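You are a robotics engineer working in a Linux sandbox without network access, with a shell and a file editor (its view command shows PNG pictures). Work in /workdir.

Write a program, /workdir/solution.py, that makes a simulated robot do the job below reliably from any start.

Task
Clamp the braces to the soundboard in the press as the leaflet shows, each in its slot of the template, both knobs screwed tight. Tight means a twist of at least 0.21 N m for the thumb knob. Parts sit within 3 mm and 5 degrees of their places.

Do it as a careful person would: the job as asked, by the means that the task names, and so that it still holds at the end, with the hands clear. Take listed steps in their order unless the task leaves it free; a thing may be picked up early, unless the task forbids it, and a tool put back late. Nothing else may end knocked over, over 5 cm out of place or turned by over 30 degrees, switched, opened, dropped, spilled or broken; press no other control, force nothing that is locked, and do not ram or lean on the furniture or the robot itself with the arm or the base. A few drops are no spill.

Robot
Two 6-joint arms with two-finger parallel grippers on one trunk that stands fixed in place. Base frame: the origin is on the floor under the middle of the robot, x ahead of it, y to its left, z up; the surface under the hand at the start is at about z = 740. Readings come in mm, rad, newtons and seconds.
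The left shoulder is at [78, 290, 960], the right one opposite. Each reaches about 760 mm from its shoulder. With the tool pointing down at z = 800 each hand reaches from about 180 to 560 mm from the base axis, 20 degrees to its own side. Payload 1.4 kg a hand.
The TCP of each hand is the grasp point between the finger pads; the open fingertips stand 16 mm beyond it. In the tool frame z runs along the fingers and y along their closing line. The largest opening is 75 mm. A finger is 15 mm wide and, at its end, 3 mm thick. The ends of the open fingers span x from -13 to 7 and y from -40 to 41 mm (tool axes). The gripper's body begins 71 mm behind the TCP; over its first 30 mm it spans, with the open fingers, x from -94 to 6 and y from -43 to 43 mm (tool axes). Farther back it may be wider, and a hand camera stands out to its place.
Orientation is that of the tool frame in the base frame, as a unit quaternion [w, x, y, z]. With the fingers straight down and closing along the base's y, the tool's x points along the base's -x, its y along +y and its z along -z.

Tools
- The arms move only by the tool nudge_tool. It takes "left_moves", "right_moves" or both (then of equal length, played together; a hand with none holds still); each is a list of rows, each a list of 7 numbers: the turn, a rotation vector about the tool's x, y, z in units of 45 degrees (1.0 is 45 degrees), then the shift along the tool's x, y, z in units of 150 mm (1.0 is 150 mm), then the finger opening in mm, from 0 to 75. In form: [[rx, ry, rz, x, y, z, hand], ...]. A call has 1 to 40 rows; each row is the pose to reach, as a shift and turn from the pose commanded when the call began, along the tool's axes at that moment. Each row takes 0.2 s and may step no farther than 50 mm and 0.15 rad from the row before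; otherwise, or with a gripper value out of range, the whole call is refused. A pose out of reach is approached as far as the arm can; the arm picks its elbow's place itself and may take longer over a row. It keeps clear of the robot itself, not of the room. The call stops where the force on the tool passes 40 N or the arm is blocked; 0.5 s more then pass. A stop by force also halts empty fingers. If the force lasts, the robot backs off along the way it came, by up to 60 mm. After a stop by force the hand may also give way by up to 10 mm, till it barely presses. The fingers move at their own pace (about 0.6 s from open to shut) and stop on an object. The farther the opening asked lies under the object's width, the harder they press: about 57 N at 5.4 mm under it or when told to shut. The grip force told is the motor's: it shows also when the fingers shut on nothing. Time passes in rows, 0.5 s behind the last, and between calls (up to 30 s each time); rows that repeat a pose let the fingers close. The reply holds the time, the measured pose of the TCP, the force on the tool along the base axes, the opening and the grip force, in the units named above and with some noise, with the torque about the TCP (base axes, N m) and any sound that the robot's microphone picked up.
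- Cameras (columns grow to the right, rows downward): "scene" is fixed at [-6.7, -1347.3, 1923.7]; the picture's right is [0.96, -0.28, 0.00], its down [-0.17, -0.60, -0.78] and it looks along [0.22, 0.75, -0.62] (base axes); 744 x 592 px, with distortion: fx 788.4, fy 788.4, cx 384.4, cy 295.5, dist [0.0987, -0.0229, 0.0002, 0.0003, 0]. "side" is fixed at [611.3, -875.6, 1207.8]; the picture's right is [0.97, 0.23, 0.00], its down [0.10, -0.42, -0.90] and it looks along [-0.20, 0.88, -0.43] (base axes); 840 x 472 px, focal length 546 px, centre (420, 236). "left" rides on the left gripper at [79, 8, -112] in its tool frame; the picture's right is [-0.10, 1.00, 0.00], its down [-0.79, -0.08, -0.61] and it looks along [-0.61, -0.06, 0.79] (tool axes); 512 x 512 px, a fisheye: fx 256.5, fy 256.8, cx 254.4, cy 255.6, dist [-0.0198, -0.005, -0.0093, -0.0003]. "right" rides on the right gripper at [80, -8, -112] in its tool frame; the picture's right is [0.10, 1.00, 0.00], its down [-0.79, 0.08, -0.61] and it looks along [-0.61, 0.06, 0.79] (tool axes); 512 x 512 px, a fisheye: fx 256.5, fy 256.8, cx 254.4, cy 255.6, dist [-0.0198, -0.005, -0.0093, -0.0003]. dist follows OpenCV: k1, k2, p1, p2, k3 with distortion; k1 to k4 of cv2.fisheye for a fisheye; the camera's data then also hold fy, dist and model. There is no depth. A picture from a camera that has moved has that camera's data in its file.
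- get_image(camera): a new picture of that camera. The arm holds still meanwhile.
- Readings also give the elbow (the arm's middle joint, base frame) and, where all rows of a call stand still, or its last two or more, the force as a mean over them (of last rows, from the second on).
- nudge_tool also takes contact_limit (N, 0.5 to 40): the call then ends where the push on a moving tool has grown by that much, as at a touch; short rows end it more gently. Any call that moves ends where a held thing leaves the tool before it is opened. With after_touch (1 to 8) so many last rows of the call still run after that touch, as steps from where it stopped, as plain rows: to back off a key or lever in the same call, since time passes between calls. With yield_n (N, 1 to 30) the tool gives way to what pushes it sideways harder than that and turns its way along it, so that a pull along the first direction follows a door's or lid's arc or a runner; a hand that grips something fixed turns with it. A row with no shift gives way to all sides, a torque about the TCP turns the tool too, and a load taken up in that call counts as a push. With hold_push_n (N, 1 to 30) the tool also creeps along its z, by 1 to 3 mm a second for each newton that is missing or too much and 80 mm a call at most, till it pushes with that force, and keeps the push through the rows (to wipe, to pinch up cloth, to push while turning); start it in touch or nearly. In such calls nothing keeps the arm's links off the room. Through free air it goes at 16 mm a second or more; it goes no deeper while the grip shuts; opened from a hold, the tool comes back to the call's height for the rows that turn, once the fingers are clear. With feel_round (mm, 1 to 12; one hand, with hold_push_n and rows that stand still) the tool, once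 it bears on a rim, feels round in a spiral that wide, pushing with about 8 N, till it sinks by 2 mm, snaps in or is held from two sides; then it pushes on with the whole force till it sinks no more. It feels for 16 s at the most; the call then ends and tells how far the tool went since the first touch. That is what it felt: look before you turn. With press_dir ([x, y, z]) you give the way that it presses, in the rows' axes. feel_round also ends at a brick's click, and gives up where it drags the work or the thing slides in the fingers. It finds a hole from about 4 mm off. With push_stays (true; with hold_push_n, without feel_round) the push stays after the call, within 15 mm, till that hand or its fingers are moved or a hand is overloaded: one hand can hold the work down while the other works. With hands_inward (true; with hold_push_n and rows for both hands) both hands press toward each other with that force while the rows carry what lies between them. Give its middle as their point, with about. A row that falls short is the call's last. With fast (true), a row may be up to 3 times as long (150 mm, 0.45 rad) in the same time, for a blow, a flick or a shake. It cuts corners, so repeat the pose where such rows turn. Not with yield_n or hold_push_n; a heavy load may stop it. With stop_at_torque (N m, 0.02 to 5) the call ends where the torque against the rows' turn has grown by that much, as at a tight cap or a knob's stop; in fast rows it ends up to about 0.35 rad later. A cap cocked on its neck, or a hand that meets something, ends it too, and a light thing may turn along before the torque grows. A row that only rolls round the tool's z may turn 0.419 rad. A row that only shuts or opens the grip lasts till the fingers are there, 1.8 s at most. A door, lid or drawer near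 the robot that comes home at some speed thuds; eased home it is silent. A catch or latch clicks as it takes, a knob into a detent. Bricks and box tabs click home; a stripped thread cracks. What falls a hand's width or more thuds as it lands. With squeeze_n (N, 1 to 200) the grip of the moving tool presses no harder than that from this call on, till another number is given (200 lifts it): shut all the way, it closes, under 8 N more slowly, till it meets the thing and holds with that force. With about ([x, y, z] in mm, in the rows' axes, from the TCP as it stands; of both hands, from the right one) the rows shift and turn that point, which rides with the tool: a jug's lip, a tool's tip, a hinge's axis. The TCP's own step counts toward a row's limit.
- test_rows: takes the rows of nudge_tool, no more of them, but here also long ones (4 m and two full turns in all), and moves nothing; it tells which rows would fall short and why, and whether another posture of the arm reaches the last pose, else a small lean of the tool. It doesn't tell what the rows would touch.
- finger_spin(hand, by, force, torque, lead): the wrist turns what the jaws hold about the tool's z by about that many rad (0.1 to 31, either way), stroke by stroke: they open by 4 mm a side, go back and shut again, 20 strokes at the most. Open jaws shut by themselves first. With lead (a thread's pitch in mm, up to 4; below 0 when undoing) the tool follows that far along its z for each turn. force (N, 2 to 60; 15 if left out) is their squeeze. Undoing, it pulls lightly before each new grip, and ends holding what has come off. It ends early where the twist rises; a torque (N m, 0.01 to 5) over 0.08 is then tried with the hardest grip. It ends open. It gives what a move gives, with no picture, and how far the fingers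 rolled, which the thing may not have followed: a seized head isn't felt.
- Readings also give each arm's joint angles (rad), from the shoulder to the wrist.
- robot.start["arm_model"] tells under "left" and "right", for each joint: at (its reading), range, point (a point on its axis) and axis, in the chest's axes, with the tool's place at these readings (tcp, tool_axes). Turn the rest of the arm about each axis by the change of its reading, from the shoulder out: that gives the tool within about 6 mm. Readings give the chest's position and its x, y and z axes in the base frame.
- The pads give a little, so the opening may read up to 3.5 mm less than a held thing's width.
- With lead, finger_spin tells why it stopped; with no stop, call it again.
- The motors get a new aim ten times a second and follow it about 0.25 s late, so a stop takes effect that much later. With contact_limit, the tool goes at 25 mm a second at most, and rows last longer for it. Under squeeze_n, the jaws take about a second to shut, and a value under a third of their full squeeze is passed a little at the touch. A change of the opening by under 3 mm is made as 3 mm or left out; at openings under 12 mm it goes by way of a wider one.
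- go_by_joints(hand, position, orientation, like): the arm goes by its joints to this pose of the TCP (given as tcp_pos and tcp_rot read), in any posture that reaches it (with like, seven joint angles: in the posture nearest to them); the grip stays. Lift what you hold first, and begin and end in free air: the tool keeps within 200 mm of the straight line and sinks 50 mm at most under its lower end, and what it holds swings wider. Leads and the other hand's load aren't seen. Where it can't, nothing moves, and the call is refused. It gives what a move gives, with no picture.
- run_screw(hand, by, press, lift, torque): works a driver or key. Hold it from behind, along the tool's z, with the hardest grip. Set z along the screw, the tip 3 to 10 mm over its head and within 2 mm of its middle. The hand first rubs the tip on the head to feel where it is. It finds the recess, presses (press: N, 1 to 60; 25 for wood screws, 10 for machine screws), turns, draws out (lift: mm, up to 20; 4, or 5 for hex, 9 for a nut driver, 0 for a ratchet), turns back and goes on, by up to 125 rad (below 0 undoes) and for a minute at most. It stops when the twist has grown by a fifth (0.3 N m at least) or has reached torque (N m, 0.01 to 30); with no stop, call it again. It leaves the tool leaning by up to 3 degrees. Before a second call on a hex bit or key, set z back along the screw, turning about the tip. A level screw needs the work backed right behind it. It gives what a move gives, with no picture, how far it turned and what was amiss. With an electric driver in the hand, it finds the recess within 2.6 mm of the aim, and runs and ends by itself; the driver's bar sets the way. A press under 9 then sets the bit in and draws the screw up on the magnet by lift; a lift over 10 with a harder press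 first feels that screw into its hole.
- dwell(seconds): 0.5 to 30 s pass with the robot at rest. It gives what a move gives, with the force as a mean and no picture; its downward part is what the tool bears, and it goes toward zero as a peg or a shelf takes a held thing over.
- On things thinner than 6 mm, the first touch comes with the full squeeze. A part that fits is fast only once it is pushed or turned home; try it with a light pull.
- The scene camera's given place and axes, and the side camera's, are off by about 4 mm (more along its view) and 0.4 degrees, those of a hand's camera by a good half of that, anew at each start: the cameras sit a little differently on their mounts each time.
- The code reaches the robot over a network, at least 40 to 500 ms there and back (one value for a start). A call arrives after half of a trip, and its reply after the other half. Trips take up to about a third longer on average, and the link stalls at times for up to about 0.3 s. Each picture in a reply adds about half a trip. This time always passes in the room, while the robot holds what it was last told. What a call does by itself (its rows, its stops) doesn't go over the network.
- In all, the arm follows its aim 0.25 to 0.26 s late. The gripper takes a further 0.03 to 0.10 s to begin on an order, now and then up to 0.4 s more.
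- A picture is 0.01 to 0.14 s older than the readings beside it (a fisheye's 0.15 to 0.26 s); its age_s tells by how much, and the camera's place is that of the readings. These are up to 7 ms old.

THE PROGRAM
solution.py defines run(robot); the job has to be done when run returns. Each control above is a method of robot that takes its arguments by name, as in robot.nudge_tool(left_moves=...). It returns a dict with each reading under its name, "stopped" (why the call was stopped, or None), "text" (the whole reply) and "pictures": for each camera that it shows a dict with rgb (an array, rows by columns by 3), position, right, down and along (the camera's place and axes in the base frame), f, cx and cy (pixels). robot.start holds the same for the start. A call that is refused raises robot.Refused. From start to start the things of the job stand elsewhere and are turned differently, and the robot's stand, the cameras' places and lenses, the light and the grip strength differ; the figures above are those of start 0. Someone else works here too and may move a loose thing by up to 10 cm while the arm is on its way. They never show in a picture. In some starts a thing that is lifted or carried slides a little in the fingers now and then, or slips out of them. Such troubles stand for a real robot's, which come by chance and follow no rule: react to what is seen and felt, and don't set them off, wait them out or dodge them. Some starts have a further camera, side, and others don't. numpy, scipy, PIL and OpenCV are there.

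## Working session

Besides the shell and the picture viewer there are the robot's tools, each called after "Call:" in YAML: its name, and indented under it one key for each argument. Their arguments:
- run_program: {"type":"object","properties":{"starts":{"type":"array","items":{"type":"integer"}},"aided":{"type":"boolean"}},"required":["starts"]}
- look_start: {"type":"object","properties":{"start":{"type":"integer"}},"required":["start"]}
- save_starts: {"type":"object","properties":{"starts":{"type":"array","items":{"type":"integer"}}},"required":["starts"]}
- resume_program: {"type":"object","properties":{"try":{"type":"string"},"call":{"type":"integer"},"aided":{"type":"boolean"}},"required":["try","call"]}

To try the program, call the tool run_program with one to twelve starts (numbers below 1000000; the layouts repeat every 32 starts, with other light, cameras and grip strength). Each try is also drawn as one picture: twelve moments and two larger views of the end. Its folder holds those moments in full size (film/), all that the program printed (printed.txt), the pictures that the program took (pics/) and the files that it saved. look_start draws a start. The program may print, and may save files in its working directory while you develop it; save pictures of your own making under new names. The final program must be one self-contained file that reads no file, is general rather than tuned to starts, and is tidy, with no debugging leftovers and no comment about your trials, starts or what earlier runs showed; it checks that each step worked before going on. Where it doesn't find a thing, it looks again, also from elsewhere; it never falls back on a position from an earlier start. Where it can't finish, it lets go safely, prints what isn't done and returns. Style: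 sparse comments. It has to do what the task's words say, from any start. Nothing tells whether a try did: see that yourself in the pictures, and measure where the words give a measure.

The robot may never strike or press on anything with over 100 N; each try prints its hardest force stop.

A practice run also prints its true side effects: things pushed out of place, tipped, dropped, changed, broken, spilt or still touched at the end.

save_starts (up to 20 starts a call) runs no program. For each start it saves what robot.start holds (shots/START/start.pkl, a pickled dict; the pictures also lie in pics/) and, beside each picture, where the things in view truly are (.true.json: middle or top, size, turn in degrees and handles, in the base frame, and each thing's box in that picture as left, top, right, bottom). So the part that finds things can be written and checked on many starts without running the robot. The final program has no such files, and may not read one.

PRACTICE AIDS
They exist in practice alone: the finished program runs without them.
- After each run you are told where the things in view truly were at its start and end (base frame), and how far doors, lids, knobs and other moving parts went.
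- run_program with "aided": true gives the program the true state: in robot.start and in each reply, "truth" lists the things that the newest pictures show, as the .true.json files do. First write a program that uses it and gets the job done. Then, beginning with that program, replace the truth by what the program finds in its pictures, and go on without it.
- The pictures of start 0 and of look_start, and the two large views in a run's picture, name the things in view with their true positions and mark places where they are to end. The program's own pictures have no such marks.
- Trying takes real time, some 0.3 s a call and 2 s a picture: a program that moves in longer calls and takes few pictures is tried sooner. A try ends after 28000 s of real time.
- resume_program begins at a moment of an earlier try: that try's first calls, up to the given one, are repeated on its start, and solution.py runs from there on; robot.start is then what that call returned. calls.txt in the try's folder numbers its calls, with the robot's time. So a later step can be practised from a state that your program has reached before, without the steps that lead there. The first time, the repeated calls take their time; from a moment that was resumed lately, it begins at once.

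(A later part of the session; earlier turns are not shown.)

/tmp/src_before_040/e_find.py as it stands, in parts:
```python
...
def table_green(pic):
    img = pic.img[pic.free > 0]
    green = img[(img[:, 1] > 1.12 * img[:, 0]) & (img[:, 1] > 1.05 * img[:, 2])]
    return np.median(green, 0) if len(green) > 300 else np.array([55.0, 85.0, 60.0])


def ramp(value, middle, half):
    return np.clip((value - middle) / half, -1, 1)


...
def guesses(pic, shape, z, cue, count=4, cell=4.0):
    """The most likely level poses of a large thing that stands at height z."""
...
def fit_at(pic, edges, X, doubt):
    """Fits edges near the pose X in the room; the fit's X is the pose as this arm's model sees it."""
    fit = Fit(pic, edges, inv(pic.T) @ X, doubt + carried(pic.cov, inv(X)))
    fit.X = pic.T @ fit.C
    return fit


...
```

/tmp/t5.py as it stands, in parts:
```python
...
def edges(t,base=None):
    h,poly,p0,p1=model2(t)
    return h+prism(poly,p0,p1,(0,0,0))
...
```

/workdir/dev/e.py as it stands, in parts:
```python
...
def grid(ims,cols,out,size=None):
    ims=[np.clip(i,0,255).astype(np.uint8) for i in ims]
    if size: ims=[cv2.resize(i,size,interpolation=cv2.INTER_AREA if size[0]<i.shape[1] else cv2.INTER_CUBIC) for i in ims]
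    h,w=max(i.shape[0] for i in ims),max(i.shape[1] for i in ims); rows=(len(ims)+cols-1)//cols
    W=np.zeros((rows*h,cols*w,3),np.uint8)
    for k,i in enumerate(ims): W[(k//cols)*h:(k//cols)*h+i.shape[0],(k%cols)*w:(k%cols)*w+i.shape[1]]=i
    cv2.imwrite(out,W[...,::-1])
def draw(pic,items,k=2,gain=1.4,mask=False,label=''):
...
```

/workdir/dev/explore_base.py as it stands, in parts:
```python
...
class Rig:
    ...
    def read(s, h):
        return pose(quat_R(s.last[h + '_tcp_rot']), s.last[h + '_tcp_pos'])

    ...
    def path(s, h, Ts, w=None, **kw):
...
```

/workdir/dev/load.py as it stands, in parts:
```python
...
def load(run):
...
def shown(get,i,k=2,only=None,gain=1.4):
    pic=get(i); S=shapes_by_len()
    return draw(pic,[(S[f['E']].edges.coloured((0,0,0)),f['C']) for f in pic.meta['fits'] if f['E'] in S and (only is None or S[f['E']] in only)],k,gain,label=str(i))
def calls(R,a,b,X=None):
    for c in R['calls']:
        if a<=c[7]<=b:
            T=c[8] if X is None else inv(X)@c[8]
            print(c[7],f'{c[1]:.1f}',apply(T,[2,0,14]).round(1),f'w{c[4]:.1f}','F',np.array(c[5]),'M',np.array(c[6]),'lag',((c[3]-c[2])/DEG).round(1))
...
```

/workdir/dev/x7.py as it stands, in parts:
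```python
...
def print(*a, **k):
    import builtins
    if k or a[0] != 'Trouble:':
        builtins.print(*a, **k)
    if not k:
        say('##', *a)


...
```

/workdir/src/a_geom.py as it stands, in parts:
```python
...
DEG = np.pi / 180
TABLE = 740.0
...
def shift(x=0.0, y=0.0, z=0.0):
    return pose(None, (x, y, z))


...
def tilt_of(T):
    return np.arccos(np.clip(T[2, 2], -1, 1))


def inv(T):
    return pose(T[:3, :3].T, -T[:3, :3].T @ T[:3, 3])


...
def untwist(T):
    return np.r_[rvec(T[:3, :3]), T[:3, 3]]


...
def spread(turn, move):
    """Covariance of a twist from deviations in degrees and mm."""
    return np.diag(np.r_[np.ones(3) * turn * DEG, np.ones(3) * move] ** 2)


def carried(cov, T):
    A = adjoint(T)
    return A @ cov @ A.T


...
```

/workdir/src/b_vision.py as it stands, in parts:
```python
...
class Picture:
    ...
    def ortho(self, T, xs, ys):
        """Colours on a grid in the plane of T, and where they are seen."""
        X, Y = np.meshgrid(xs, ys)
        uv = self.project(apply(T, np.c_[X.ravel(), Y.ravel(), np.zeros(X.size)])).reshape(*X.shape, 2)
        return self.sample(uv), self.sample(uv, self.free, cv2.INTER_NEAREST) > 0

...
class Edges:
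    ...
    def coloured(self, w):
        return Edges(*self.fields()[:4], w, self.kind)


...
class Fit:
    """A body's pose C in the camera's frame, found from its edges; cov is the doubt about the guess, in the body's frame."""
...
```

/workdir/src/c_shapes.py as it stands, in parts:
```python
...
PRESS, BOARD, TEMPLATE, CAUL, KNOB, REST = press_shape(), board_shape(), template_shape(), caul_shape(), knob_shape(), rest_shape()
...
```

```bash
cd /workdir && cat > /tmp/t10.py <<'EOF'
exec(open('/workdir/dev/load.py').read())
R,get=load('040_start113')
grid([shown(get,i,1,[BOARD]) for i in (17,18,19,21,22,23)],3,'/tmp/o.png')
for i in (18,19,22): print(i,[round(f['share'],2) for f in R['pics'][i]['fits']],[ (t['centre'],t['yaw'],t['tilt']) for t in R['pics'][i]['truth'] if 'spruce' in t['name']])
print([ (t['centre'],t['yaw'],t['tilt']) for t in R['pics'][23]['truth'] if 'spruce' in t['name']])
calls(R,60,66);calls(R,84,92)
EOF
python3 /tmp/t10.py; grep -n "took.*soundb" runs/037_start113/log.txt
```

```text
18 [0.75, 0.75, 0.76, 0.76, 0.73, 0.7, 0.76, 0.43, 0.54, 0.47, 0.39, 0.4, 0.41, 0.37, 0.39, 0.37, 0.79, 0.75] [([431.0, 309.0, 820.0], -166.0, 0)]
19 [0.3, 0.34, 0.43, 0.43, 0.37, 0.3, 0.37, 0.28, 0.33, 0.35, 0.26, 0.27, 0.34, 0.37, 0.29, 0.18, 0.4, 0.41] [([584.0, -21.0, 816.0], -89.0, 3)]
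22 [0.77, 0.78, 0.79, 0.78, 0.77, 0.78, 0.77, 0.87, 0.44, 0.44, 0.36, 0.38, 0.42, 0.29, 0.38, 0.36, 0.74, 0.78] [([430.0, 301.0, 821.0], -163.0, 0)]
[([577.0, 25.0, 792.0], -99.0, 11)]
60 106.7 [523.8 338.2 762.8] w51.4 F [ 0.5  0.4 -0.5] M [ 0.   -0.04  0.  ] lag [-0.2 -0.3  0.1 -0.3 -0.3  0. ]
61 109.9 [524.1 339.1 818.5] w51.4 F [-0.6 -0.9 -0.5] M [ 0.02 -0.02  0.01] lag [-0.   5.6  3.8 -9.6 -0.2 -0.1]
63 114.8 [570.1  60.7 820.6] w49.6 F [-1.5  0.8  0.2] M [-0.03 -0.01 -0.06] lag [ -41.8  -14.1   24.3    2.9  -57.5 -107.7]
65 118.4 [570.4  58.9 875.9] w49.6 F [-4.4  1.3 -1.3] M [ 0.03 -0.02 -0.08] lag [ -0.6   2.    8.9 -10.8   0.5   0.1]
66 119.2 [570.   59.  875.9] w49.6 F [-0.2  0.2  0. ] M [ 0.04 -0.02 -0.01] lag [-0.2 -0.  -0.9  0.2  0.   0.3]
84 150.8 [519.4 336.5 763.7] w60.7 F [-0.3  0.3 -0.2] M [-0.01  0.   -0.01] lag [ 0.1 -0.1 -0.4  0.2  0.2 -0.8]
85 151.8 [519.2 336.4 763.8] w51.1 F [-1.5 -0.3  0.1] M [-0.01 -0.04  0.  ] lag [ 0.1 -0.2 -0.2 -0.3  0.2  0.1]
86 155.0 [520.5 335.9 821. ] w51.1 F [ 1.9  1.1 -0.6] M [-0.03 -0.03 -0.02] lag [-0.1  5.9  3.6 -9.9  0.1 -0.2]
88 159.6 [573.5  63.7 842. ] w2.2 F [-0.6  0.  -0.1] M [ 0.01  0.02 -0.02] lag [ -40.8  -16.9   34.    -7.2  -55.4 -103.1]
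89 160.6 [574.   64.2 842.1] w10.7 F [ 1.8 -1.5  0.2] M [0.01 0.04 0.  ] lag [ 0.1  0.  -0.   0.1  0.   0. ]
90 164.2 [574.9  63.8 896.1] w10.7 F [-0.9  0.2 -0.4] M [-0.04  0.05  0.02] lag [  0.1  -0.2  12.1 -12.3   0.3  -0. ]
91 165.0 [574.4  63.4 895.9] w10.7 F [ 0.4  0.5 -0.8] M [-0.02  0.01  0.03] lag [-0.1 -0.3 -0.4  0.1  0.2 -0.1]
92 169.4 [265.8 508.6 928.2] w10.7 F [-1.  -0.7 -0.9] M [-0.07 -0.01  0.02] lag [ 73.7  38.9 -52.2 -13.4  23.9  41. ]
3:[85s c47 p16] took @521,253 lean 0 soundboard left tilt 15 [ 36.11 -36.92  -3.27] span 30.6 width 30.7 calls 9
5:[115s c65 p18] took @523,344 lean 0 soundboard left tilt 35 [91.96 16.73 -1.99] span 52.0 width 50.3 calls 11
```

View /tmp/o.png

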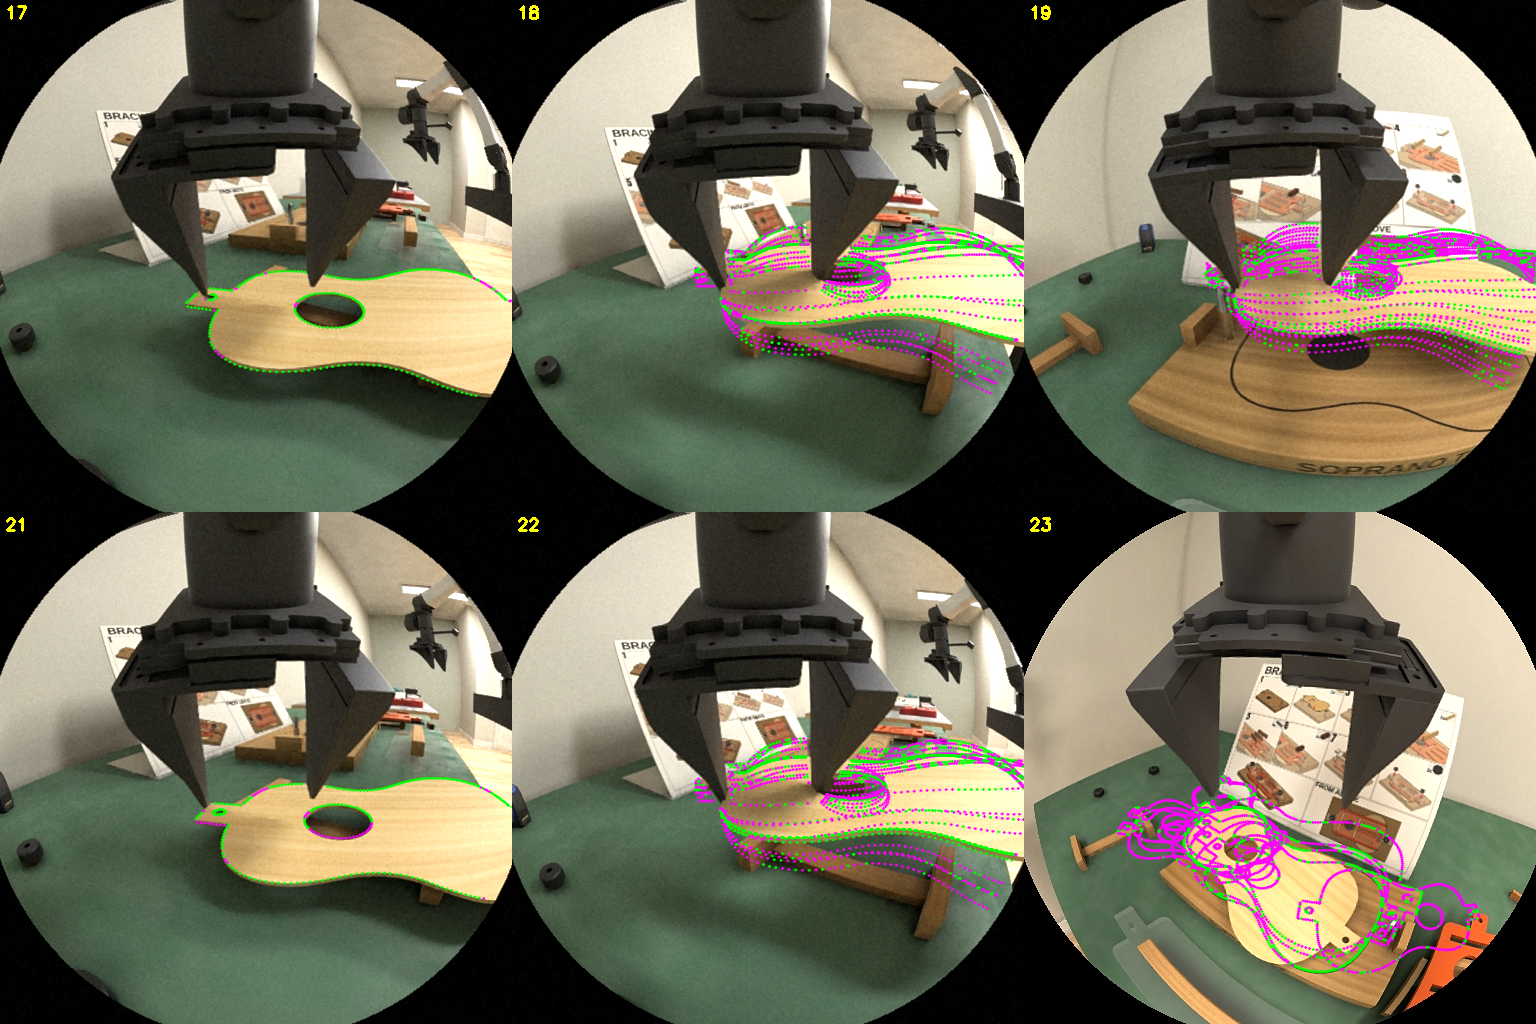

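```bash
cd /workdir && cat > /tmp/t11.py <<'EOF'
exec(open('/workdir/dev/load.py').read())
for run in sorted(glob.glob('runs/040*')+glob.glob('runs/037*')):
    R,get=load(os.path.basename(run)); out=[]
    if len(R['pics'])<15 or '037_start101' in run: continue
    for i in range(10,30):
        F=[f for f in R['pics'][i]['fits'] if f['E']==len(BOARD.edges.P) and f['share']>.8 and f['C'][2,3]>200]
        if not F: continue
        pic=get(i); g=table_green(pic); X=pic.T@F[0]['C']
        c=pic.ortho(X@shift(z=2),np.arange(-90,0,4.),np.arange(-50,50,4.))[0].reshape(-1,3)
        out.append((g,np.median(c,0)))
        if len(out)==2: break
    pic=get(3); f=max(pic.meta['fits'],key=lambda f:f['share']); X=pic.T@f['C']; g=table_green(pic)
    c=np.median(pic.ortho(X,np.arange(-90,0,4.),np.arange(-50,50,4.))[0].reshape(-1,3),0)
    def d(g,c): l=np.log((c+4)/(g+4)); return f'{c.round()} r{l[0]-l[1]:.2f} b{l[2]-l[1]:.2f} l{l[1]:.2f}'
    print(run[5:],'board',*[d(*o) for o in out],'| press',d(g,c))
EOF
python3 /tmp/t11.py
```

```text
037_start100 board [185. 169. 121.] r0.41 b-0.14 l0.63 [183. 166. 119.] r0.41 b-0.14 l0.65 | press [133. 111.  73.] r0.48 b-0.22 l0.31
037_start104 board [146. 125.  86.] r0.41 b-0.14 l0.67 [163. 139.  96.] r0.41 b-0.16 l0.70 | press [126.  98.  63.] r0.51 b-0.20 l0.40
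037_start107 board [155. 135.  89.] r0.41 b-0.15 l0.69 | press [115.  91.  55.] r0.50 b-0.22 l0.35
037_start109 board [153. 125.  80.] r0.42 b-0.16 l0.61 [159. 131.  83.] r0.41 b-0.16 l0.57 | press [123.  92.  54.] r0.48 b-0.22 l0.37
037_start113 board [170. 144.  99.] r0.41 b-0.13 l0.65 [202. 171. 118.] r0.40 b-0.16 l0.53 | press [137. 106.  67.] r0.51 b-0.19 l0.44
037_start114 board [146. 124.  83.] r0.45 b-0.15 l0.56 | press [112.  89.  56.] r0.49 b-0.18 l0.36
037_start116 board [154. 129.  84.] r0.41 b-0.15 l0.64 [161. 136.  89.] r0.40 b-0.17 l0.58 | press [118.  92.  56.] r0.48 b-0.21 l0.37
037_start120 board [162. 131.  83.] r0.41 b-0.15 l0.58 | press [147. 109.  65.] r0.48 b-0.21 l0.51
037_start121 board [194. 159. 106.] r0.41 b-0.15 l0.55 [159. 134.  88.] r0.43 b-0.17 l0.49 | press [150. 113.  71.] r0.49 b-0.22 l0.34
037_start97 board [155. 131.  86.] r0.42 b-0.15 l0.66 [169. 143.  94.] r0.41 b-0.17 l0.60 | press [125.  96.  58.] r0.49 b-0.22 l0.46
037_start98 board [201. 161. 102.] r0.40 b-0.12 l0.70 [200. 160.  99.] r0.40 b-0.15 l0.74 | press [159. 117.  68.] r0.48 b-0.20 l0.38
040_start101 board [217. 172. 110.] r0.44 b-0.16 l0.60 [225. 178. 115.] r0.44 b-0.15 l0.76 | press [173. 126.  76.] r0.53 b-0.21 l0.40
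040_start109 board [150. 125.  82.] r0.40 b-0.16 l0.61 | press [120.  92.  56.] r0.48 b-0.22 l0.37
040_start113 board [170. 144.  96.] r0.41 b-0.14 l0.64 [179. 151. 102.] r0.42 b-0.14 l0.65 | press [137. 106.  66.] r0.51 b-0.20 l0.43
040_start128 board [125. 102.  66.] r0.43 b-0.16 l0.43 [136. 112.  71.] r0.42 b-0.17 l0.64 | press [107.  81.  48.] r0.48 b-0.22 l0.29
040_start131 board [183. 153.  98.] r0.41 b-0.16 l0.50 | press [166. 128.  77.] r0.47 b-0.22 l0.31
040_start132 board [203. 173. 117.] r0.40 b-0.15 l0.62 [194. 165. 111.] r0.38 b-0.16 l0.69 | press [155. 120.  76.] r0.49 b-0.20 l0.34
040_start134 board [180. 151.  98.] r0.41 b-0.15 l0.64 [171. 144.  93.] r0.40 b-0.16 l0.61 | press [135. 103.  62.] r0.50 b-0.20 l0.42
040_start135 board [157. 127.  81.] r0.42 b-0.17 l0.60 [171. 140.  90.] r0.41 b-0.16 l0.61 | press [126.  95.  58.] r0.49 b-0.21 l0.35
040_start138 board [141. 117.  78.] r0.44 b-0.15 l0.55 [161. 133.  89.] r0.41 b-0.16 l0.63 | press [91. 69. 42.] r0.52 b-0.22 l0.27
040_start139 board [157. 131.  84.] r0.43 b-0.14 l0.65 [175. 146.  94.] r0.41 b-0.16 l0.69 | press [118.  89.  54.] r0.51 b-0.22 l0.36
040_start140 board [146. 120.  82.] r0.43 b-0.15 l0.62 [170. 143.  98.] r0.41 b-0.17 l0.63 | press [124.  95.  61.] r0.48 b-0.20 l0.45
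040_start142 board [146. 122.  78.] r0.43 b-0.13 l0.72 [148. 122.  78.] r0.42 b-0.14 l0.71 | press [105.  79.  47.] r0.50 b-0.20 l0.38
```

```bash
cd /workdir && cat > /tmp/t12.py <<'EOF'
exec(open('/workdir/dev/load.py').read())
def pale(img, green):
    red, level, blue = np.log((img + 4) / (green + 4)).transpose(2, 0, 1)
    return np.minimum(ramp(level - 2 * (red - blue), -.78, .15), ramp(red - level, .28, .06))
R,get=load('040_start113'); ims=[]
for i in (23,24,25,26,27):
    pic=get(i); t0=time.time()
    starts=[X for z in (TABLE,TABLE+25,TABLE+50) for X in guesses(pic,BOARD,z,pale,3)]
    t1=time.time()
    loose=spread(np.array([8,8,5]),np.array([10,10,15]))
    fits=[fit_at(pic,BOARD.edges,X,loose) for X in starts]
    f=max(fits,key=lambda f:f.good*f.share)
    print(i,[round(f.share,2) for f in fits],f.good,f.X[:3,3],tilt_of(f.X)/DEG,round(t1-t0,1),round(time.time()-t1,1))
    ims.append(draw(pic,[(BOARD.edges,f.C)],1))
    if i==23: ims.append((pale(pic.img,table_green(pic))[::-1,::-1,None]+1)*127*np.ones(3))
grid(ims,3,'/tmp/o.png')
EOF
python3 /tmp/t12.py
```

```text
23 [0.97, 0.19, 0.24, 0.97, 0.2, 0.22, 0.97, 0.2, 0.2] 346 [580.12   8.33 791.16] 10.918807212100692 0.9 0.2
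24 [0.99, 0.21, 0.19, 0.98, 0.21, 0.19, 0.99, 0.16, 0.22] 352 [577.78  11.49 790.98] 10.872602966598038 0.8 0.2
25 [0.97, 0.2, 0.26, 0.97, 0.22, 0.25, 0.97, 0.21, 0.18] 347 [577.76  12.95 790.95] 11.027789323003324 1.0 0.2
26 [0.99, 0.23, 0.17, 0.98, 0.23, 0.16, 0.98, 0.2, 0.22] 352 [575.95  14.4  791.63] 10.706846449632192 0.8 0.2
27 [0.21, 0.98, 0.2, 0.98, 0.18, 0.21, 0.98, 0.21, 0.17] 349 [577.88  11.75 791.61] 10.877101496732177 1.1 0.2
```

View /tmp/o.png

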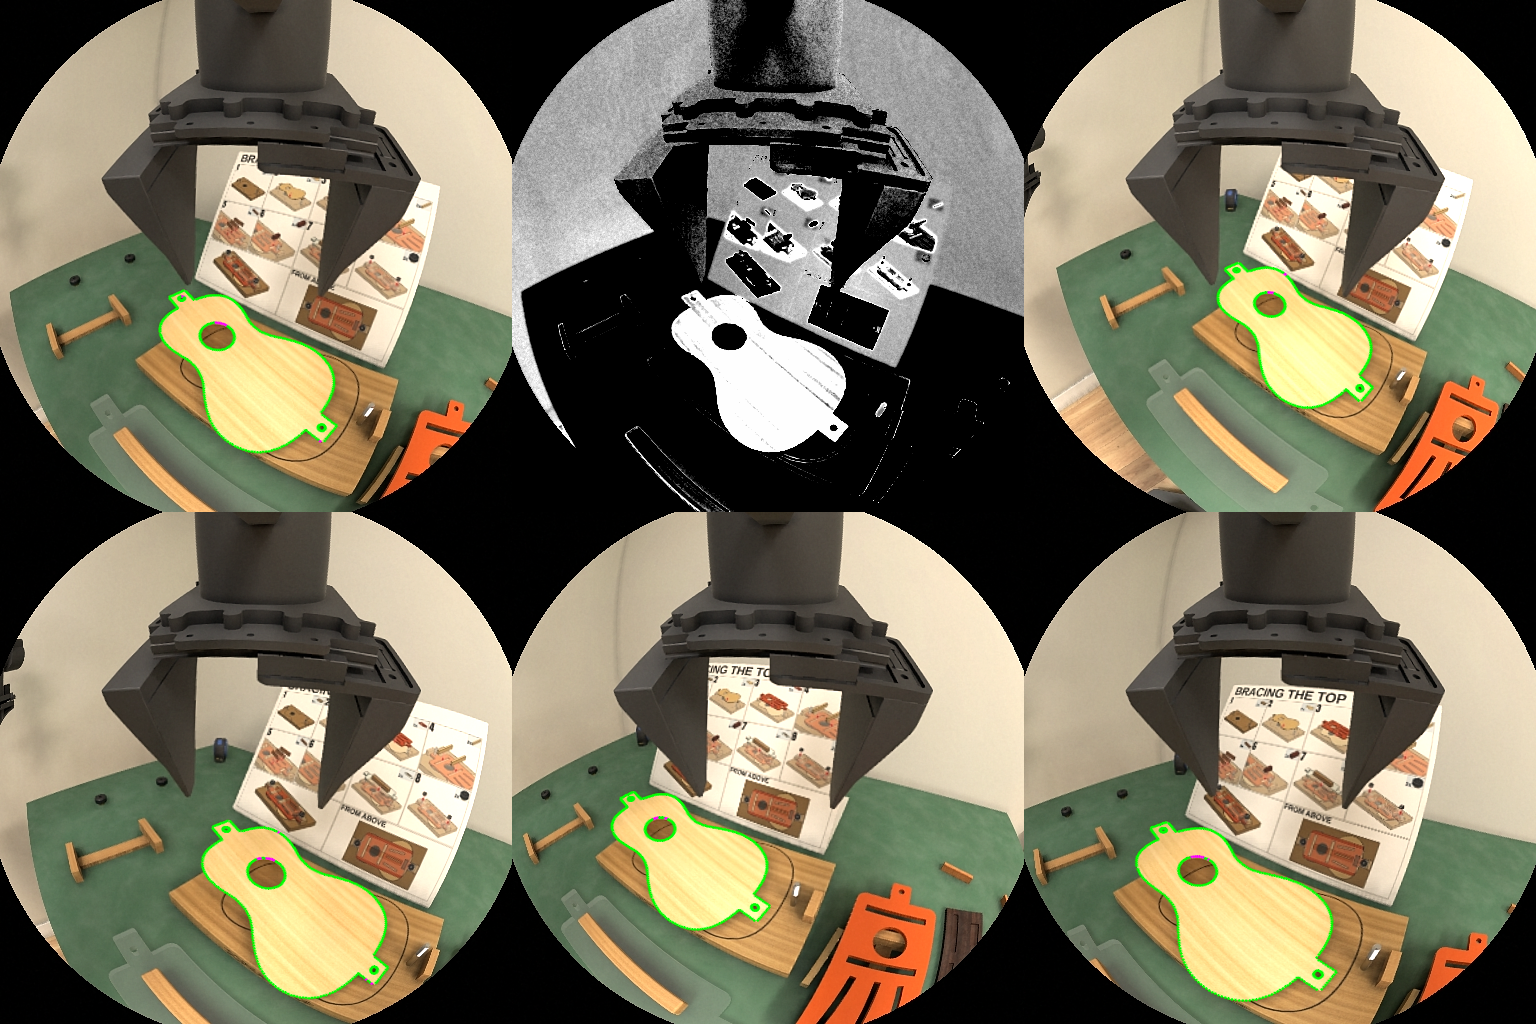

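```bash
cd /workdir && cat > /tmp/t13.py <<'EOF'
exec(open('/workdir/dev/load.py').read())
R,get=load('040_start113'); ims=[]
for i in (18,19):
    pic=get(i); F=pic.meta['fits'][0]
    X=inv(pic.meta['eye']@F['guess'])@shift(z=12)
    for E in (BOARD.edges,BOARD.edges.coloured((0,0,0))):
      for t,m in ((3,2),(5,3),(8,4)):
        f=Fit(pic,E,F['guess'],carried(spread(t,m),X))
        print(i,t,m,round(f.share,2),f.good,(untwist(inv(X)@inv(F['guess'])@f.C@X)/[DEG,DEG,DEG,1,1,1]).round(1))
        if t==5: ims.append(draw(pic,[(E,f.C)],1))
grid(ims,2,'/tmp/o.png')
EOF
python3 /tmp/t13.py
```

```text
18 3 2 0.68 128 [-0.5  1.  -0.4 -0.6  0.7  0.3]
18 5 3 0.67 126 [-0.5  1.  -0.4 -0.7  0.7  0.3]
18 8 4 0.68 127 [-0.4  1.  -0.4 -0.6  0.7  0.3]
18 3 2 0.73 137 [-0.1  1.1 -0.1 -0.5  0.7  0.1]
18 5 3 0.75 143 [-0.5  0.9 -0.4 -0.8  0.4  0.7]
18 8 4 0.74 138 [-0.1  1.1 -0.1 -0.5  0.8  0.1]
19 3 2 0.76 156 [-4.5  0.3  0.5  4.6 -0.1  0.7]
19 5 3 0.77 157 [-4.5  0.3  0.5  4.7 -0.1  0.7]
19 8 4 0.76 156 [-4.5  0.3  0.5  4.7 -0.   0.6]
19 3 2 0.37 72 [ 3.6 -3.2  2.   2.  -2.   0.6]
19 5 3 0.39 98 [-8.4 -9.  -5.4 -0.6  1.7  0.7]
19 8 4 0.39 99 [-9.3 -9.  -5.7  0.6  3.2 -2.2]
```

View /tmp/o.png

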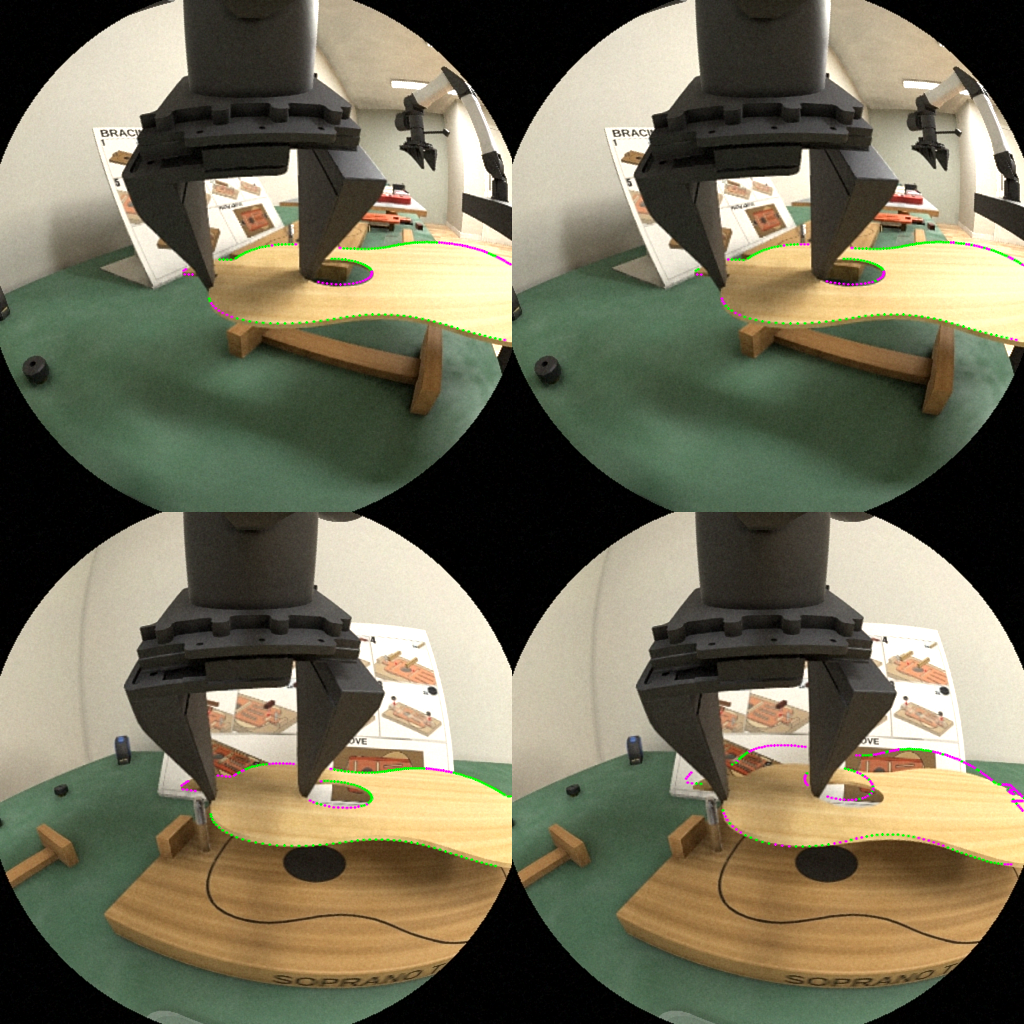

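```bash
cd /workdir && ls && wc -l src/* && cat mk.sh && cat src/a_geom.py src/b_vision.py
```

```text
__pycache__
dev
mk.sh
old
pics
runs
shots
solution.py
src
start0
t1.py
t2.py
v1.png
  194 src/a_geom.py
  200 src/b_vision.py
  162 src/c_shapes.py
  255 src/d_arm.py
  174 src/e_find.py
  182 src/f_bench.py
  152 src/g_plan.py
  311 src/h_hands.py
  305 src/i_job.py
 1935 total
#!/bin/bash
# mk.sh [x7[,more]] [checkpoint]
cd /workdir; cat src/*.py > solution.py
if [ -n "$1" ]; then cat dev/hook.py >> solution.py; for f in ${1//,/ }; do cat dev/$f.py >> solution.py; done; fi
if [ -n "$2" ]; then python3 - "$2" <<'PY'
import sys,zlib,base64,pickle
d=open('runs/'+sys.argv[1],'rb').read(); print('resume at call',pickle.loads(d)[0])
open('solution.py','a').write('\nSTATE = %r\n'%base64.b64encode(zlib.compress(d)))
PY
fi
python3 -m py_compile solution.py && wc -l solution.py
python3 -m pyflakes solution.py 2>/dev/null | head
"""Clamps the braces to the soundboard in the press, guided by the two hand cameras."""
import contextlib
import itertools

import cv2
import numpy as np
from scipy.interpolate import CubicSpline
from scipy.spatial.transform import Rotation

DEG = np.pi / 180
TABLE = 740.0
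UP = np.array([0.0, 0.0, 1.0])


class Trouble(Exception):
    """A step that did not work out."""


# Geometry

def unit(v):
    v = np.asarray(v, float)
    return v / np.linalg.norm(v, axis=-1, keepdims=True)


def rot(v):
    return cv2.Rodrigues(np.array(v, float))[0]


def rvec(R):
    return Rotation.from_matrix(R).as_rotvec()


def rx(a):
    c, s = np.cos(a), np.sin(a)
    return np.array([[1, 0, 0], [0, c, -s], [0, s, c]])


def ry(a):
    c, s = np.cos(a), np.sin(a)
    return np.array([[c, 0, s], [0, 1, 0], [-s, 0, c]])


def rz(a):
    c, s = np.cos(a), np.sin(a)
    return np.array([[c, -s, 0], [s, c, 0], [0, 0, 1]])


def pose(R=None, p=(0, 0, 0)):
    T = np.eye(4)
    if R is not None:
        T[:3, :3] = R
    T[:3, 3] = p
    return T


def shift(x=0.0, y=0.0, z=0.0):
    return pose(None, (x, y, z))


def flat(x=0.0, y=0.0, z=0.0, yaw=0.0):
    return pose(rz(yaw), (x, y, z))


def yaw_of(T):
    return np.arctan2(T[1, 0], T[0, 0])


def tilt_of(T):
    return np.arccos(np.clip(T[2, 2], -1, 1))


def inv(T):
    return pose(T[:3, :3].T, -T[:3, :3].T @ T[:3, 3])


def apply(T, P):
    return np.asarray(P, float) @ T[:3, :3].T + T[:3, 3]


def twist(x):
    return pose(rot(x[:3]), x[3:6])


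def untwist(T):
    return np.r_[rvec(T[:3, :3]), T[:3, 3]]


def adjoint(T):
    """Carries a twist from the frame T to the frame that T is given in."""
    R, p = T[:3, :3], T[:3, 3]
    A = np.zeros((6, 6))
    A[:3, :3] = A[3:, 3:] = R
    A[3:, :3] = np.array([[0, -p[2], p[1]], [p[2], 0, -p[0]], [-p[1], p[0], 0]]) @ R
    return A


def spread(turn, move):
    """Covariance of a twist from deviations in degrees and mm."""
    return np.diag(np.r_[np.ones(3) * turn * DEG, np.ones(3) * move] ** 2)


def carried(cov, T):
    A = adjoint(T)
    return A @ cov @ A.T


def apart(A, B):
    return float(np.linalg.norm(A[:2, 3] - B[:2, 3]))


def rect(a, b, x=0.0, y=0.0, turn=0.0):
    return np.array([[-a, -b], [a, -b], [a, b], [-a, b]]) / 2 @ rz(turn)[:2, :2].T + [x, y]


def circle(r, x=0.0, y=0.0, n=48):
    a = np.arange(n) * 2 * np.pi / n
    return np.c_[x + r * np.cos(a), y + r * np.sin(a)]


def lifted(poly, z):
    return np.c_[poly, np.full(len(poly), z)]


def resample(poly, step, gap=0.0):
    """Points along a closed polygon with their tangents, kept a gap away from its corners."""
    d = np.roll(poly, -1, 0) - poly
    seg = np.linalg.norm(d, axis=1)
    a, tan, seg = poly[seg > 1e-6], unit(d[seg > 1e-6]), seg[seg > 1e-6]
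    ends = np.r_[0, np.cumsum(seg)]
    n = max(1, round(ends[-1] / step))
    s = (np.arange(n) + .5) * ends[-1] / n
    sharp = ends[:-1][(tan * np.roll(tan, 1, 0)).sum(1) < .8]
    if gap and len(sharp):
        s = s[np.abs(s[:, None] - np.r_[sharp, sharp + ends[-1]]).min(1) > gap]
    i = np.searchsorted(ends, s) - 1
    return a[i] + tan[i] * (s - ends[i])[:, None], tan[i]


# Arm kinematics

SIDE = {'left': 1, 'right': -1}
SHOULDER = {hand: np.array([60.0, 300.0 * side, 960.0]) for hand, side in SIDE.items()}
UPPER, FORE, WRIST = 264.0, float(np.hypot(245, 60)), 74.0
CRANK = float(np.arctan2(60, 245))
TOOL = np.array([44.0, 0.0, 166.3])
Q_MIN = np.array([-2.583, -1.536, 0.035, -1.536, 0.035, -2.059]) + .02
Q_MAX = np.array([3.019, 2.059, 3.054, 1.536, 3.107, 2.059]) - .02
Q_MIN[2] = CRANK + .2
DOWN = np.diag([-1.0, 1.0, -1.0])


def chain(hand, q):
    """Tool pose, joint points and joint axes for six joint angles."""
    s = SIDE[hand]
    R = rz(-s * q[0])
    p0 = SHOULDER[hand]
    p1 = p0 + R[:, 0] * 20
    y = R[:, 1]
    R = R @ ry(q[1])
    p2 = p1 + R[:, 2] * UPPER
    R = R @ ry(q[2] - np.pi / 2)
    p3 = p2 + R @ [245, 0, 60]
    R = R @ ry(q[3] - np.pi / 2)
    p4 = p3 - R[:, 2] * WRIST
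    roll = s * R[:, 0]
    R = R @ rx(s * (q[4] - np.pi / 2))
    spin = s * R[:, 2]
    R = R @ rz(s * q[5]) @ DOWN
    return pose(R, p4 + R @ TOOL), np.array([p0, p1, p2, p3, p4, p4]), np.array([-s * UP, y, y, y, roll, spin])


def joints(hand, T):
    """Joint angles for tool poses (any leading axes), and the mm of stretch that the arm has left."""
    s = SIDE[hand]
    R = T[..., :3, :3]
    w = T[..., :3, 3] - R @ TOOL - SHOULDER[hand]
    a = np.arctan2(w[..., 1], w[..., 0])
    c, n = np.cos(a)[..., None], np.sin(a)[..., None]
    out, across = c * R[..., 0, :] + n * R[..., 1, :], c * R[..., 1, :] - n * R[..., 0, :]
    pitch = np.arctan2(-out[..., 2], -R[..., 2, 2])
    roll = np.arcsin(np.clip(across[..., 2], -1, 1))
    spin = np.arctan2(-across[..., 0], across[..., 1])
    u = np.hypot(w[..., 0], w[..., 1]) - 20 + WRIST * np.sin(pitch)
    v = w[..., 2] + WRIST * np.cos(pitch)
    d = np.hypot(u, v)
    bend = np.arccos(np.clip((d * d - UPPER ** 2 - FORE ** 2) / (2 * UPPER * FORE), -1, np.cos(.2)))
    lift = np.arctan2(u, v) - np.arctan2(FORE * np.sin(bend), UPPER + FORE * np.cos(bend))
    q = [-s * a, lift, bend + CRANK, pitch + np.pi - lift - bend - CRANK, np.pi / 2 + s * roll, s * spin]
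    return np.stack(q, -1), UPPER + FORE - d


def screws(points, axes):
    return np.vstack([axes.T, np.cross(points, axes).T])


# Pictures and edges

GAMMA = 1.75


class Picture:
    """A fisheye picture. T is the camera's pose, cov its uncertainty, free the pixels that are not covered."""

    def __init__(self, data, gains=1.0):
        self.img = np.ascontiguousarray(data['rgb'] * gains, np.float32)
        self.f = np.array([data['f'], data['fy']], float)
        self.c = np.array([data['cx'], data['cy']], float)
        self.k = np.array(data['dist'], float)
        h, w = self.img.shape[:2]
        self.free = (np.hypot(*np.meshgrid(np.arange(w) - self.c[0], np.arange(h) - self.c[1])) < 1.02 * self.f[0]).astype(np.uint8)
        self.T, self.cov = np.eye(4), np.zeros((6, 6))

    def stretch(self, angle):
        u, k = np.minimum(angle, 1.3) ** 2, self.k
        return 1 + u * (k[0] + u * (k[1] + u * (k[2] + u * k[3])))

    def lens(self, P):
        r = np.hypot(P[:, 0], P[:, 1]) + 1e-9
        angle = np.arctan2(r, P[:, 2])
        return P[:, :2] * (angle * self.stretch(angle) / r)[:, None] * self.f + self.c

    def project(self, P):
        return self.lens(apply(inv(self.T), np.reshape(P, (-1, 3))))

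    def on_plane(self, uv, z):
        d = (np.reshape(uv, (-1, 2)) - self.c) / self.f
        angle = r = np.hypot(d[:, 0], d[:, 1]) + 1e-9
        for _ in range(5):
            angle = r / self.stretch(angle)
        ray = np.c_[d * (np.sin(angle) / r)[:, None], np.cos(angle)] @ self.T[:3, :3].T
        return self.T[:3, 3] + ray * ((z - self.T[2, 3]) / np.minimum(ray[:, 2], -1e-3))[:, None]

    def sample(self, uv, img=None, mode=cv2.INTER_LINEAR):
        uv = np.asarray(uv, np.float32)
        return cv2.remap(self.img if img is None else img, uv[..., 0], uv[..., 1], mode)

    def ortho(self, T, xs, ys):
        """Colours on a grid in the plane of T, and where they are seen."""
        X, Y = np.meshgrid(xs, ys)
        uv = self.project(apply(T, np.c_[X.ravel(), Y.ravel(), np.zeros(X.size)])).reshape(*X.shape, 2)
        return self.sample(uv), self.sample(uv, self.free, cv2.INTER_NEAREST) > 0

    def shadow(self, lumps, C, grow=0):
        """The pixels covered by convex lumps of points that lie at C in the camera's frame."""
        mask = np.zeros_like(self.free)
        for points in lumps:
            uv = np.clip(self.lens(apply(C, points)), -900, 1400)
            cv2.fillConvexPoly(mask, cv2.convexHull(np.round(uv * 8).astype(np.int32)), 1, shift=3)
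        return cv2.dilate(mask, cv2.getStructuringElement(cv2.MORPH_ELLIPSE, (2 * grow + 1,) * 2))

    def without(self, mask):
        pic = object.__new__(Picture)
        pic.__dict__.update(self.__dict__, free=self.free & (mask == 0))
        return pic


class Edges:
    """Points on a body's edges: place, tangent, the normals of both faces, colour step and kind."""
    OUTLINE, MARK, LINE = range(3)

    def __init__(self, P, T, N1, N2, w, kind):
        self.P, self.T, self.N1, self.N2, self.w = (np.broadcast_to(np.asarray(a, float), (len(P), 3)) for a in (P, T, N1, N2, w))
        self.kind = np.broadcast_to(kind, len(P))

    def fields(self):
        return self.P, self.T, self.N1, self.N2, self.w, self.kind

    def __add__(self, other):
        return Edges(*map(np.concatenate, zip(self.fields(), other.fields())))

    def __getitem__(self, keep):
        return Edges(*(a[keep] for a in self.fields()))

    def raised(self, z):
        return Edges(self.P + UP * z, *self.fields()[1:])

    def coloured(self, w):
        return Edges(*self.fields()[:4], w, self.kind)


def ring(poly, z, w, kind=Edges.MARK, step=3.0, up=1.0):
    """Edges along a level polygon that has its matter on the left."""
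    p, t = resample(poly, step, 1.0)
    return Edges(lifted(p, z), lifted(t, 0), UP * up, lifted(t[:, ::-1] * [1, -1], 0), w, kind)


def prism(poly, z0, z1, w, step=3.0):
    return ring(poly, z1, w, Edges.OUTLINE, step) + ring(poly, z0, w, Edges.OUTLINE, step, -1.0)


def moulded(poly, profile, w, step):
    """Silhouette edges of a body whose outline is inset by so much at each height."""
    p, t = resample(poly, step, 1.0 + profile[-1][0])
    out = lifted(t[:, ::-1] * [1, -1], 0)
    normals = [-UP] + [out * rise + UP * inward for inward, rise in unit(np.diff(profile, axis=0))] + [UP]
    rings = [Edges(lifted(p, z) - out * inset, lifted(t, 0), a, b, w, Edges.OUTLINE) for (inset, z), a, b in zip(profile, normals, normals[1:])]
    return sum(rings[1:], rings[0])


def stroke(a, b, n, facing, out, w, kind=Edges.MARK):
    return Edges(np.linspace(a, b, n), unit(np.subtract(b, a)), facing, out, w, kind)


def block(a, b, h, foot, w):
    """Edges of an upright block with a chamfer (inset, height) round its foot; its ends get as many points as its sides."""
    edges = [stroke((x, y, foot[1] + 1.2), (x, y, h - 1.5), max(2, int(h / 1.5) - 2), (np.sign(x), 0, 0), (0, np.sign(y), 0), w, Edges.OUTLINE)
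             for x, y in rect(a, b)]
    for k, (length, across, step) in enumerate([(b, a, .7), (a, b, 5)] * 2):
        out, along = rz(k * np.pi / 2).T[:2]
        slope = unit(out * foot[1] - UP * foot[0])
        for inset, z, *faces, kind in ((foot[0], 0, -UP, slope, Edges.OUTLINE), (0, foot[1], slope, out, Edges.OUTLINE), (0, h, UP, out, Edges.MARK)):
            middle, half = out * (across / 2 - inset) + UP * z, along * (length / 2 - 1.2 - inset)
            edges.append(stroke(middle - half, middle + half, int(length / step), *faces, w, kind))
    return sum(edges[1:], edges[0])


def rounded(size, middle, r, w):
    """Silhouette edges of a box with rounded edges."""
    half, edges = np.array(size) / 2 - r, []
    for k, step in enumerate((3, 1.2, 1.2)):
        along, u, v = np.roll(np.eye(3), -k, 0)
        for angle in np.arange(15, 360, 30) * DEG:
            one, out, two = (u * np.cos(angle + d) + v * np.sin(angle + d) for d in (-15 * DEG, 0, 15 * DEG))
            centre = middle + half * np.sign(out) + r * out
            edges.append(stroke(centre - half * along, centre + half * along, int(2 * half[k] / step), one, two, w, Edges.OUTLINE))
    return sum(edges[1:], edges[0])


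def locate(pic, E, C):
    """Indices, pixels, outward normals and pose derivatives of the edges that face the camera."""
    eye = inv(C)[:3, 3] - E.P
    one, two = (eye * E.N1).sum(1) > 0, (eye * E.N2).sum(1) > 0
    X = apply(C, E.P)
    uv = pic.lens(X)
    free = pic.sample(uv[None], pic.free, cv2.INTER_NEAREST)[0] > 0
    idx = np.flatnonzero(np.where(E.kind == Edges.OUTLINE, one != two, one) & free)
    X, uv = X[idx], uv[idx]
    D = np.stack([(pic.lens(X + e) - uv) / .01 for e in np.eye(3) * .01], 2) @ C[:3, :3]
    n = unit(np.einsum('nij,nj->ni', D, E.T[idx])[:, ::-1] * [1, -1] + 1e-12)
    g = np.einsum('ni,nij->nj', n, D)
    out = E.N2[idx] + E.N1[idx] * (E.kind[idx] == Edges.OUTLINE)[:, None]
    sign = np.where((g * out).sum(1) < 0, -1.0, 1.0)[:, None]
    return idx, uv, n * sign, np.c_[np.cross(E.P[idx], g), g] * sign


def find_edges(pic, uv, n, w, line, reach):
    """Offset along n and strength of the best colour step, or dark line, near each pixel; where w is zero any step counts."""
    s = np.arange(-reach - 1.5, reach + 1.6, .5)
    grid = uv[:, None] + s[None, :, None] * n[:, None]
    along = n[:, None, ::-1] * [1, -1]
    v = sum(pic.sample(grid + k * along) for k in (-1.2, 0, 1.2)) / 3
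    if reach < 4:
        level = v.mean(1, keepdims=True) + 5
        v = level * (v / level) ** GAMMA / GAMMA
    v = v[:, :-2] * .25 + v[:, 1:-1] * .5 + v[:, 2:] * .25
    step = np.where(line[:, None, None], v[:, :-4] + v[:, 4:] - 2 * v[:, 2:-2], (v[:, :-4] + v[:, 1:-3] - v[:, 3:-1] - v[:, 4:]) / 2)
    score = np.where(w.any(1)[:, None], np.einsum('nsc,nc->ns', step, w), .6 * np.linalg.norm(step, axis=2))
    s = s[3:-3]
    free = pic.sample(grid[:, 3:-3], pic.free, cv2.INTER_NEAREST) > 0
    peak = np.zeros_like(free)
    peak[:, 1:-1] = (score[:, 1:-1] >= score[:, :-2]) & (score[:, 1:-1] > score[:, 2:]) & free[:, :-2] & free[:, 2:]
    i = np.arange(len(uv))
    j = np.clip((np.where(peak, score, 0) * np.exp(-(s / reach) ** 2)).argmax(1), 1, len(s) - 2)
    a, b, c = score[i, j - 1], score[i, j], score[i, j + 1]
    return s[j] + .25 * np.clip((a - c) / np.minimum(a - 2 * b + c, -1e-6), -1, 1), np.where(peak[i, j], b, 0)


class Fit:
    """A body's pose C in the camera's frame, found from its edges; cov is the doubt about the guess, in the body's frame."""

    def __init__(self, pic, E, guess, cov, reach=None):
        self.C, self.info, self.cov, self.good, self.share = guess, np.zeros((6, 6)), cov, 0, 0.0
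        prior = np.linalg.inv(cov)
        idx, uv, n, J = locate(pic, E, guess)
        if len(idx) < 8:
            return
        if reach is None:
            reach = min(36, 2.5 * np.sqrt(np.einsum('ni,ij,nj->n', J, cov, J).mean()))
        for reach in [r for r in (36, 25, 16, 10, 6, 4) if r < reach * 1.3] + [3, 2]:
            idx, uv, n, J = locate(pic, E, self.C)
            if len(idx) < 8:
                return
            off, strength = find_edges(pic, uv, n, E.w[idx], E.kind[idx] == Edges.LINE, reach)
            so_far, x = untwist(inv(guess) @ self.C), np.zeros(6)
            for soft in (reach * .6, reach * .3, reach * .2, max(reach * .12, .4)):
                weight = (strength > 3) / (1 + ((off - J @ x) / soft) ** 2) ** 2 / max(soft, .7) ** 2
                info = (J.T * weight) @ J
                x = np.linalg.solve(info + prior, (J.T * weight) @ off - prior @ so_far)
            self.C = self.C @ twist(x)
        good = (strength > 3) & (np.abs(off - J @ x) < .8)
        self.info, self.cov = info, np.linalg.inv(info + prior)
        self.good, self.share = int(good.sum()), float(good.mean())
        self.seen, self.hits, self.strength = idx, good, strength
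```

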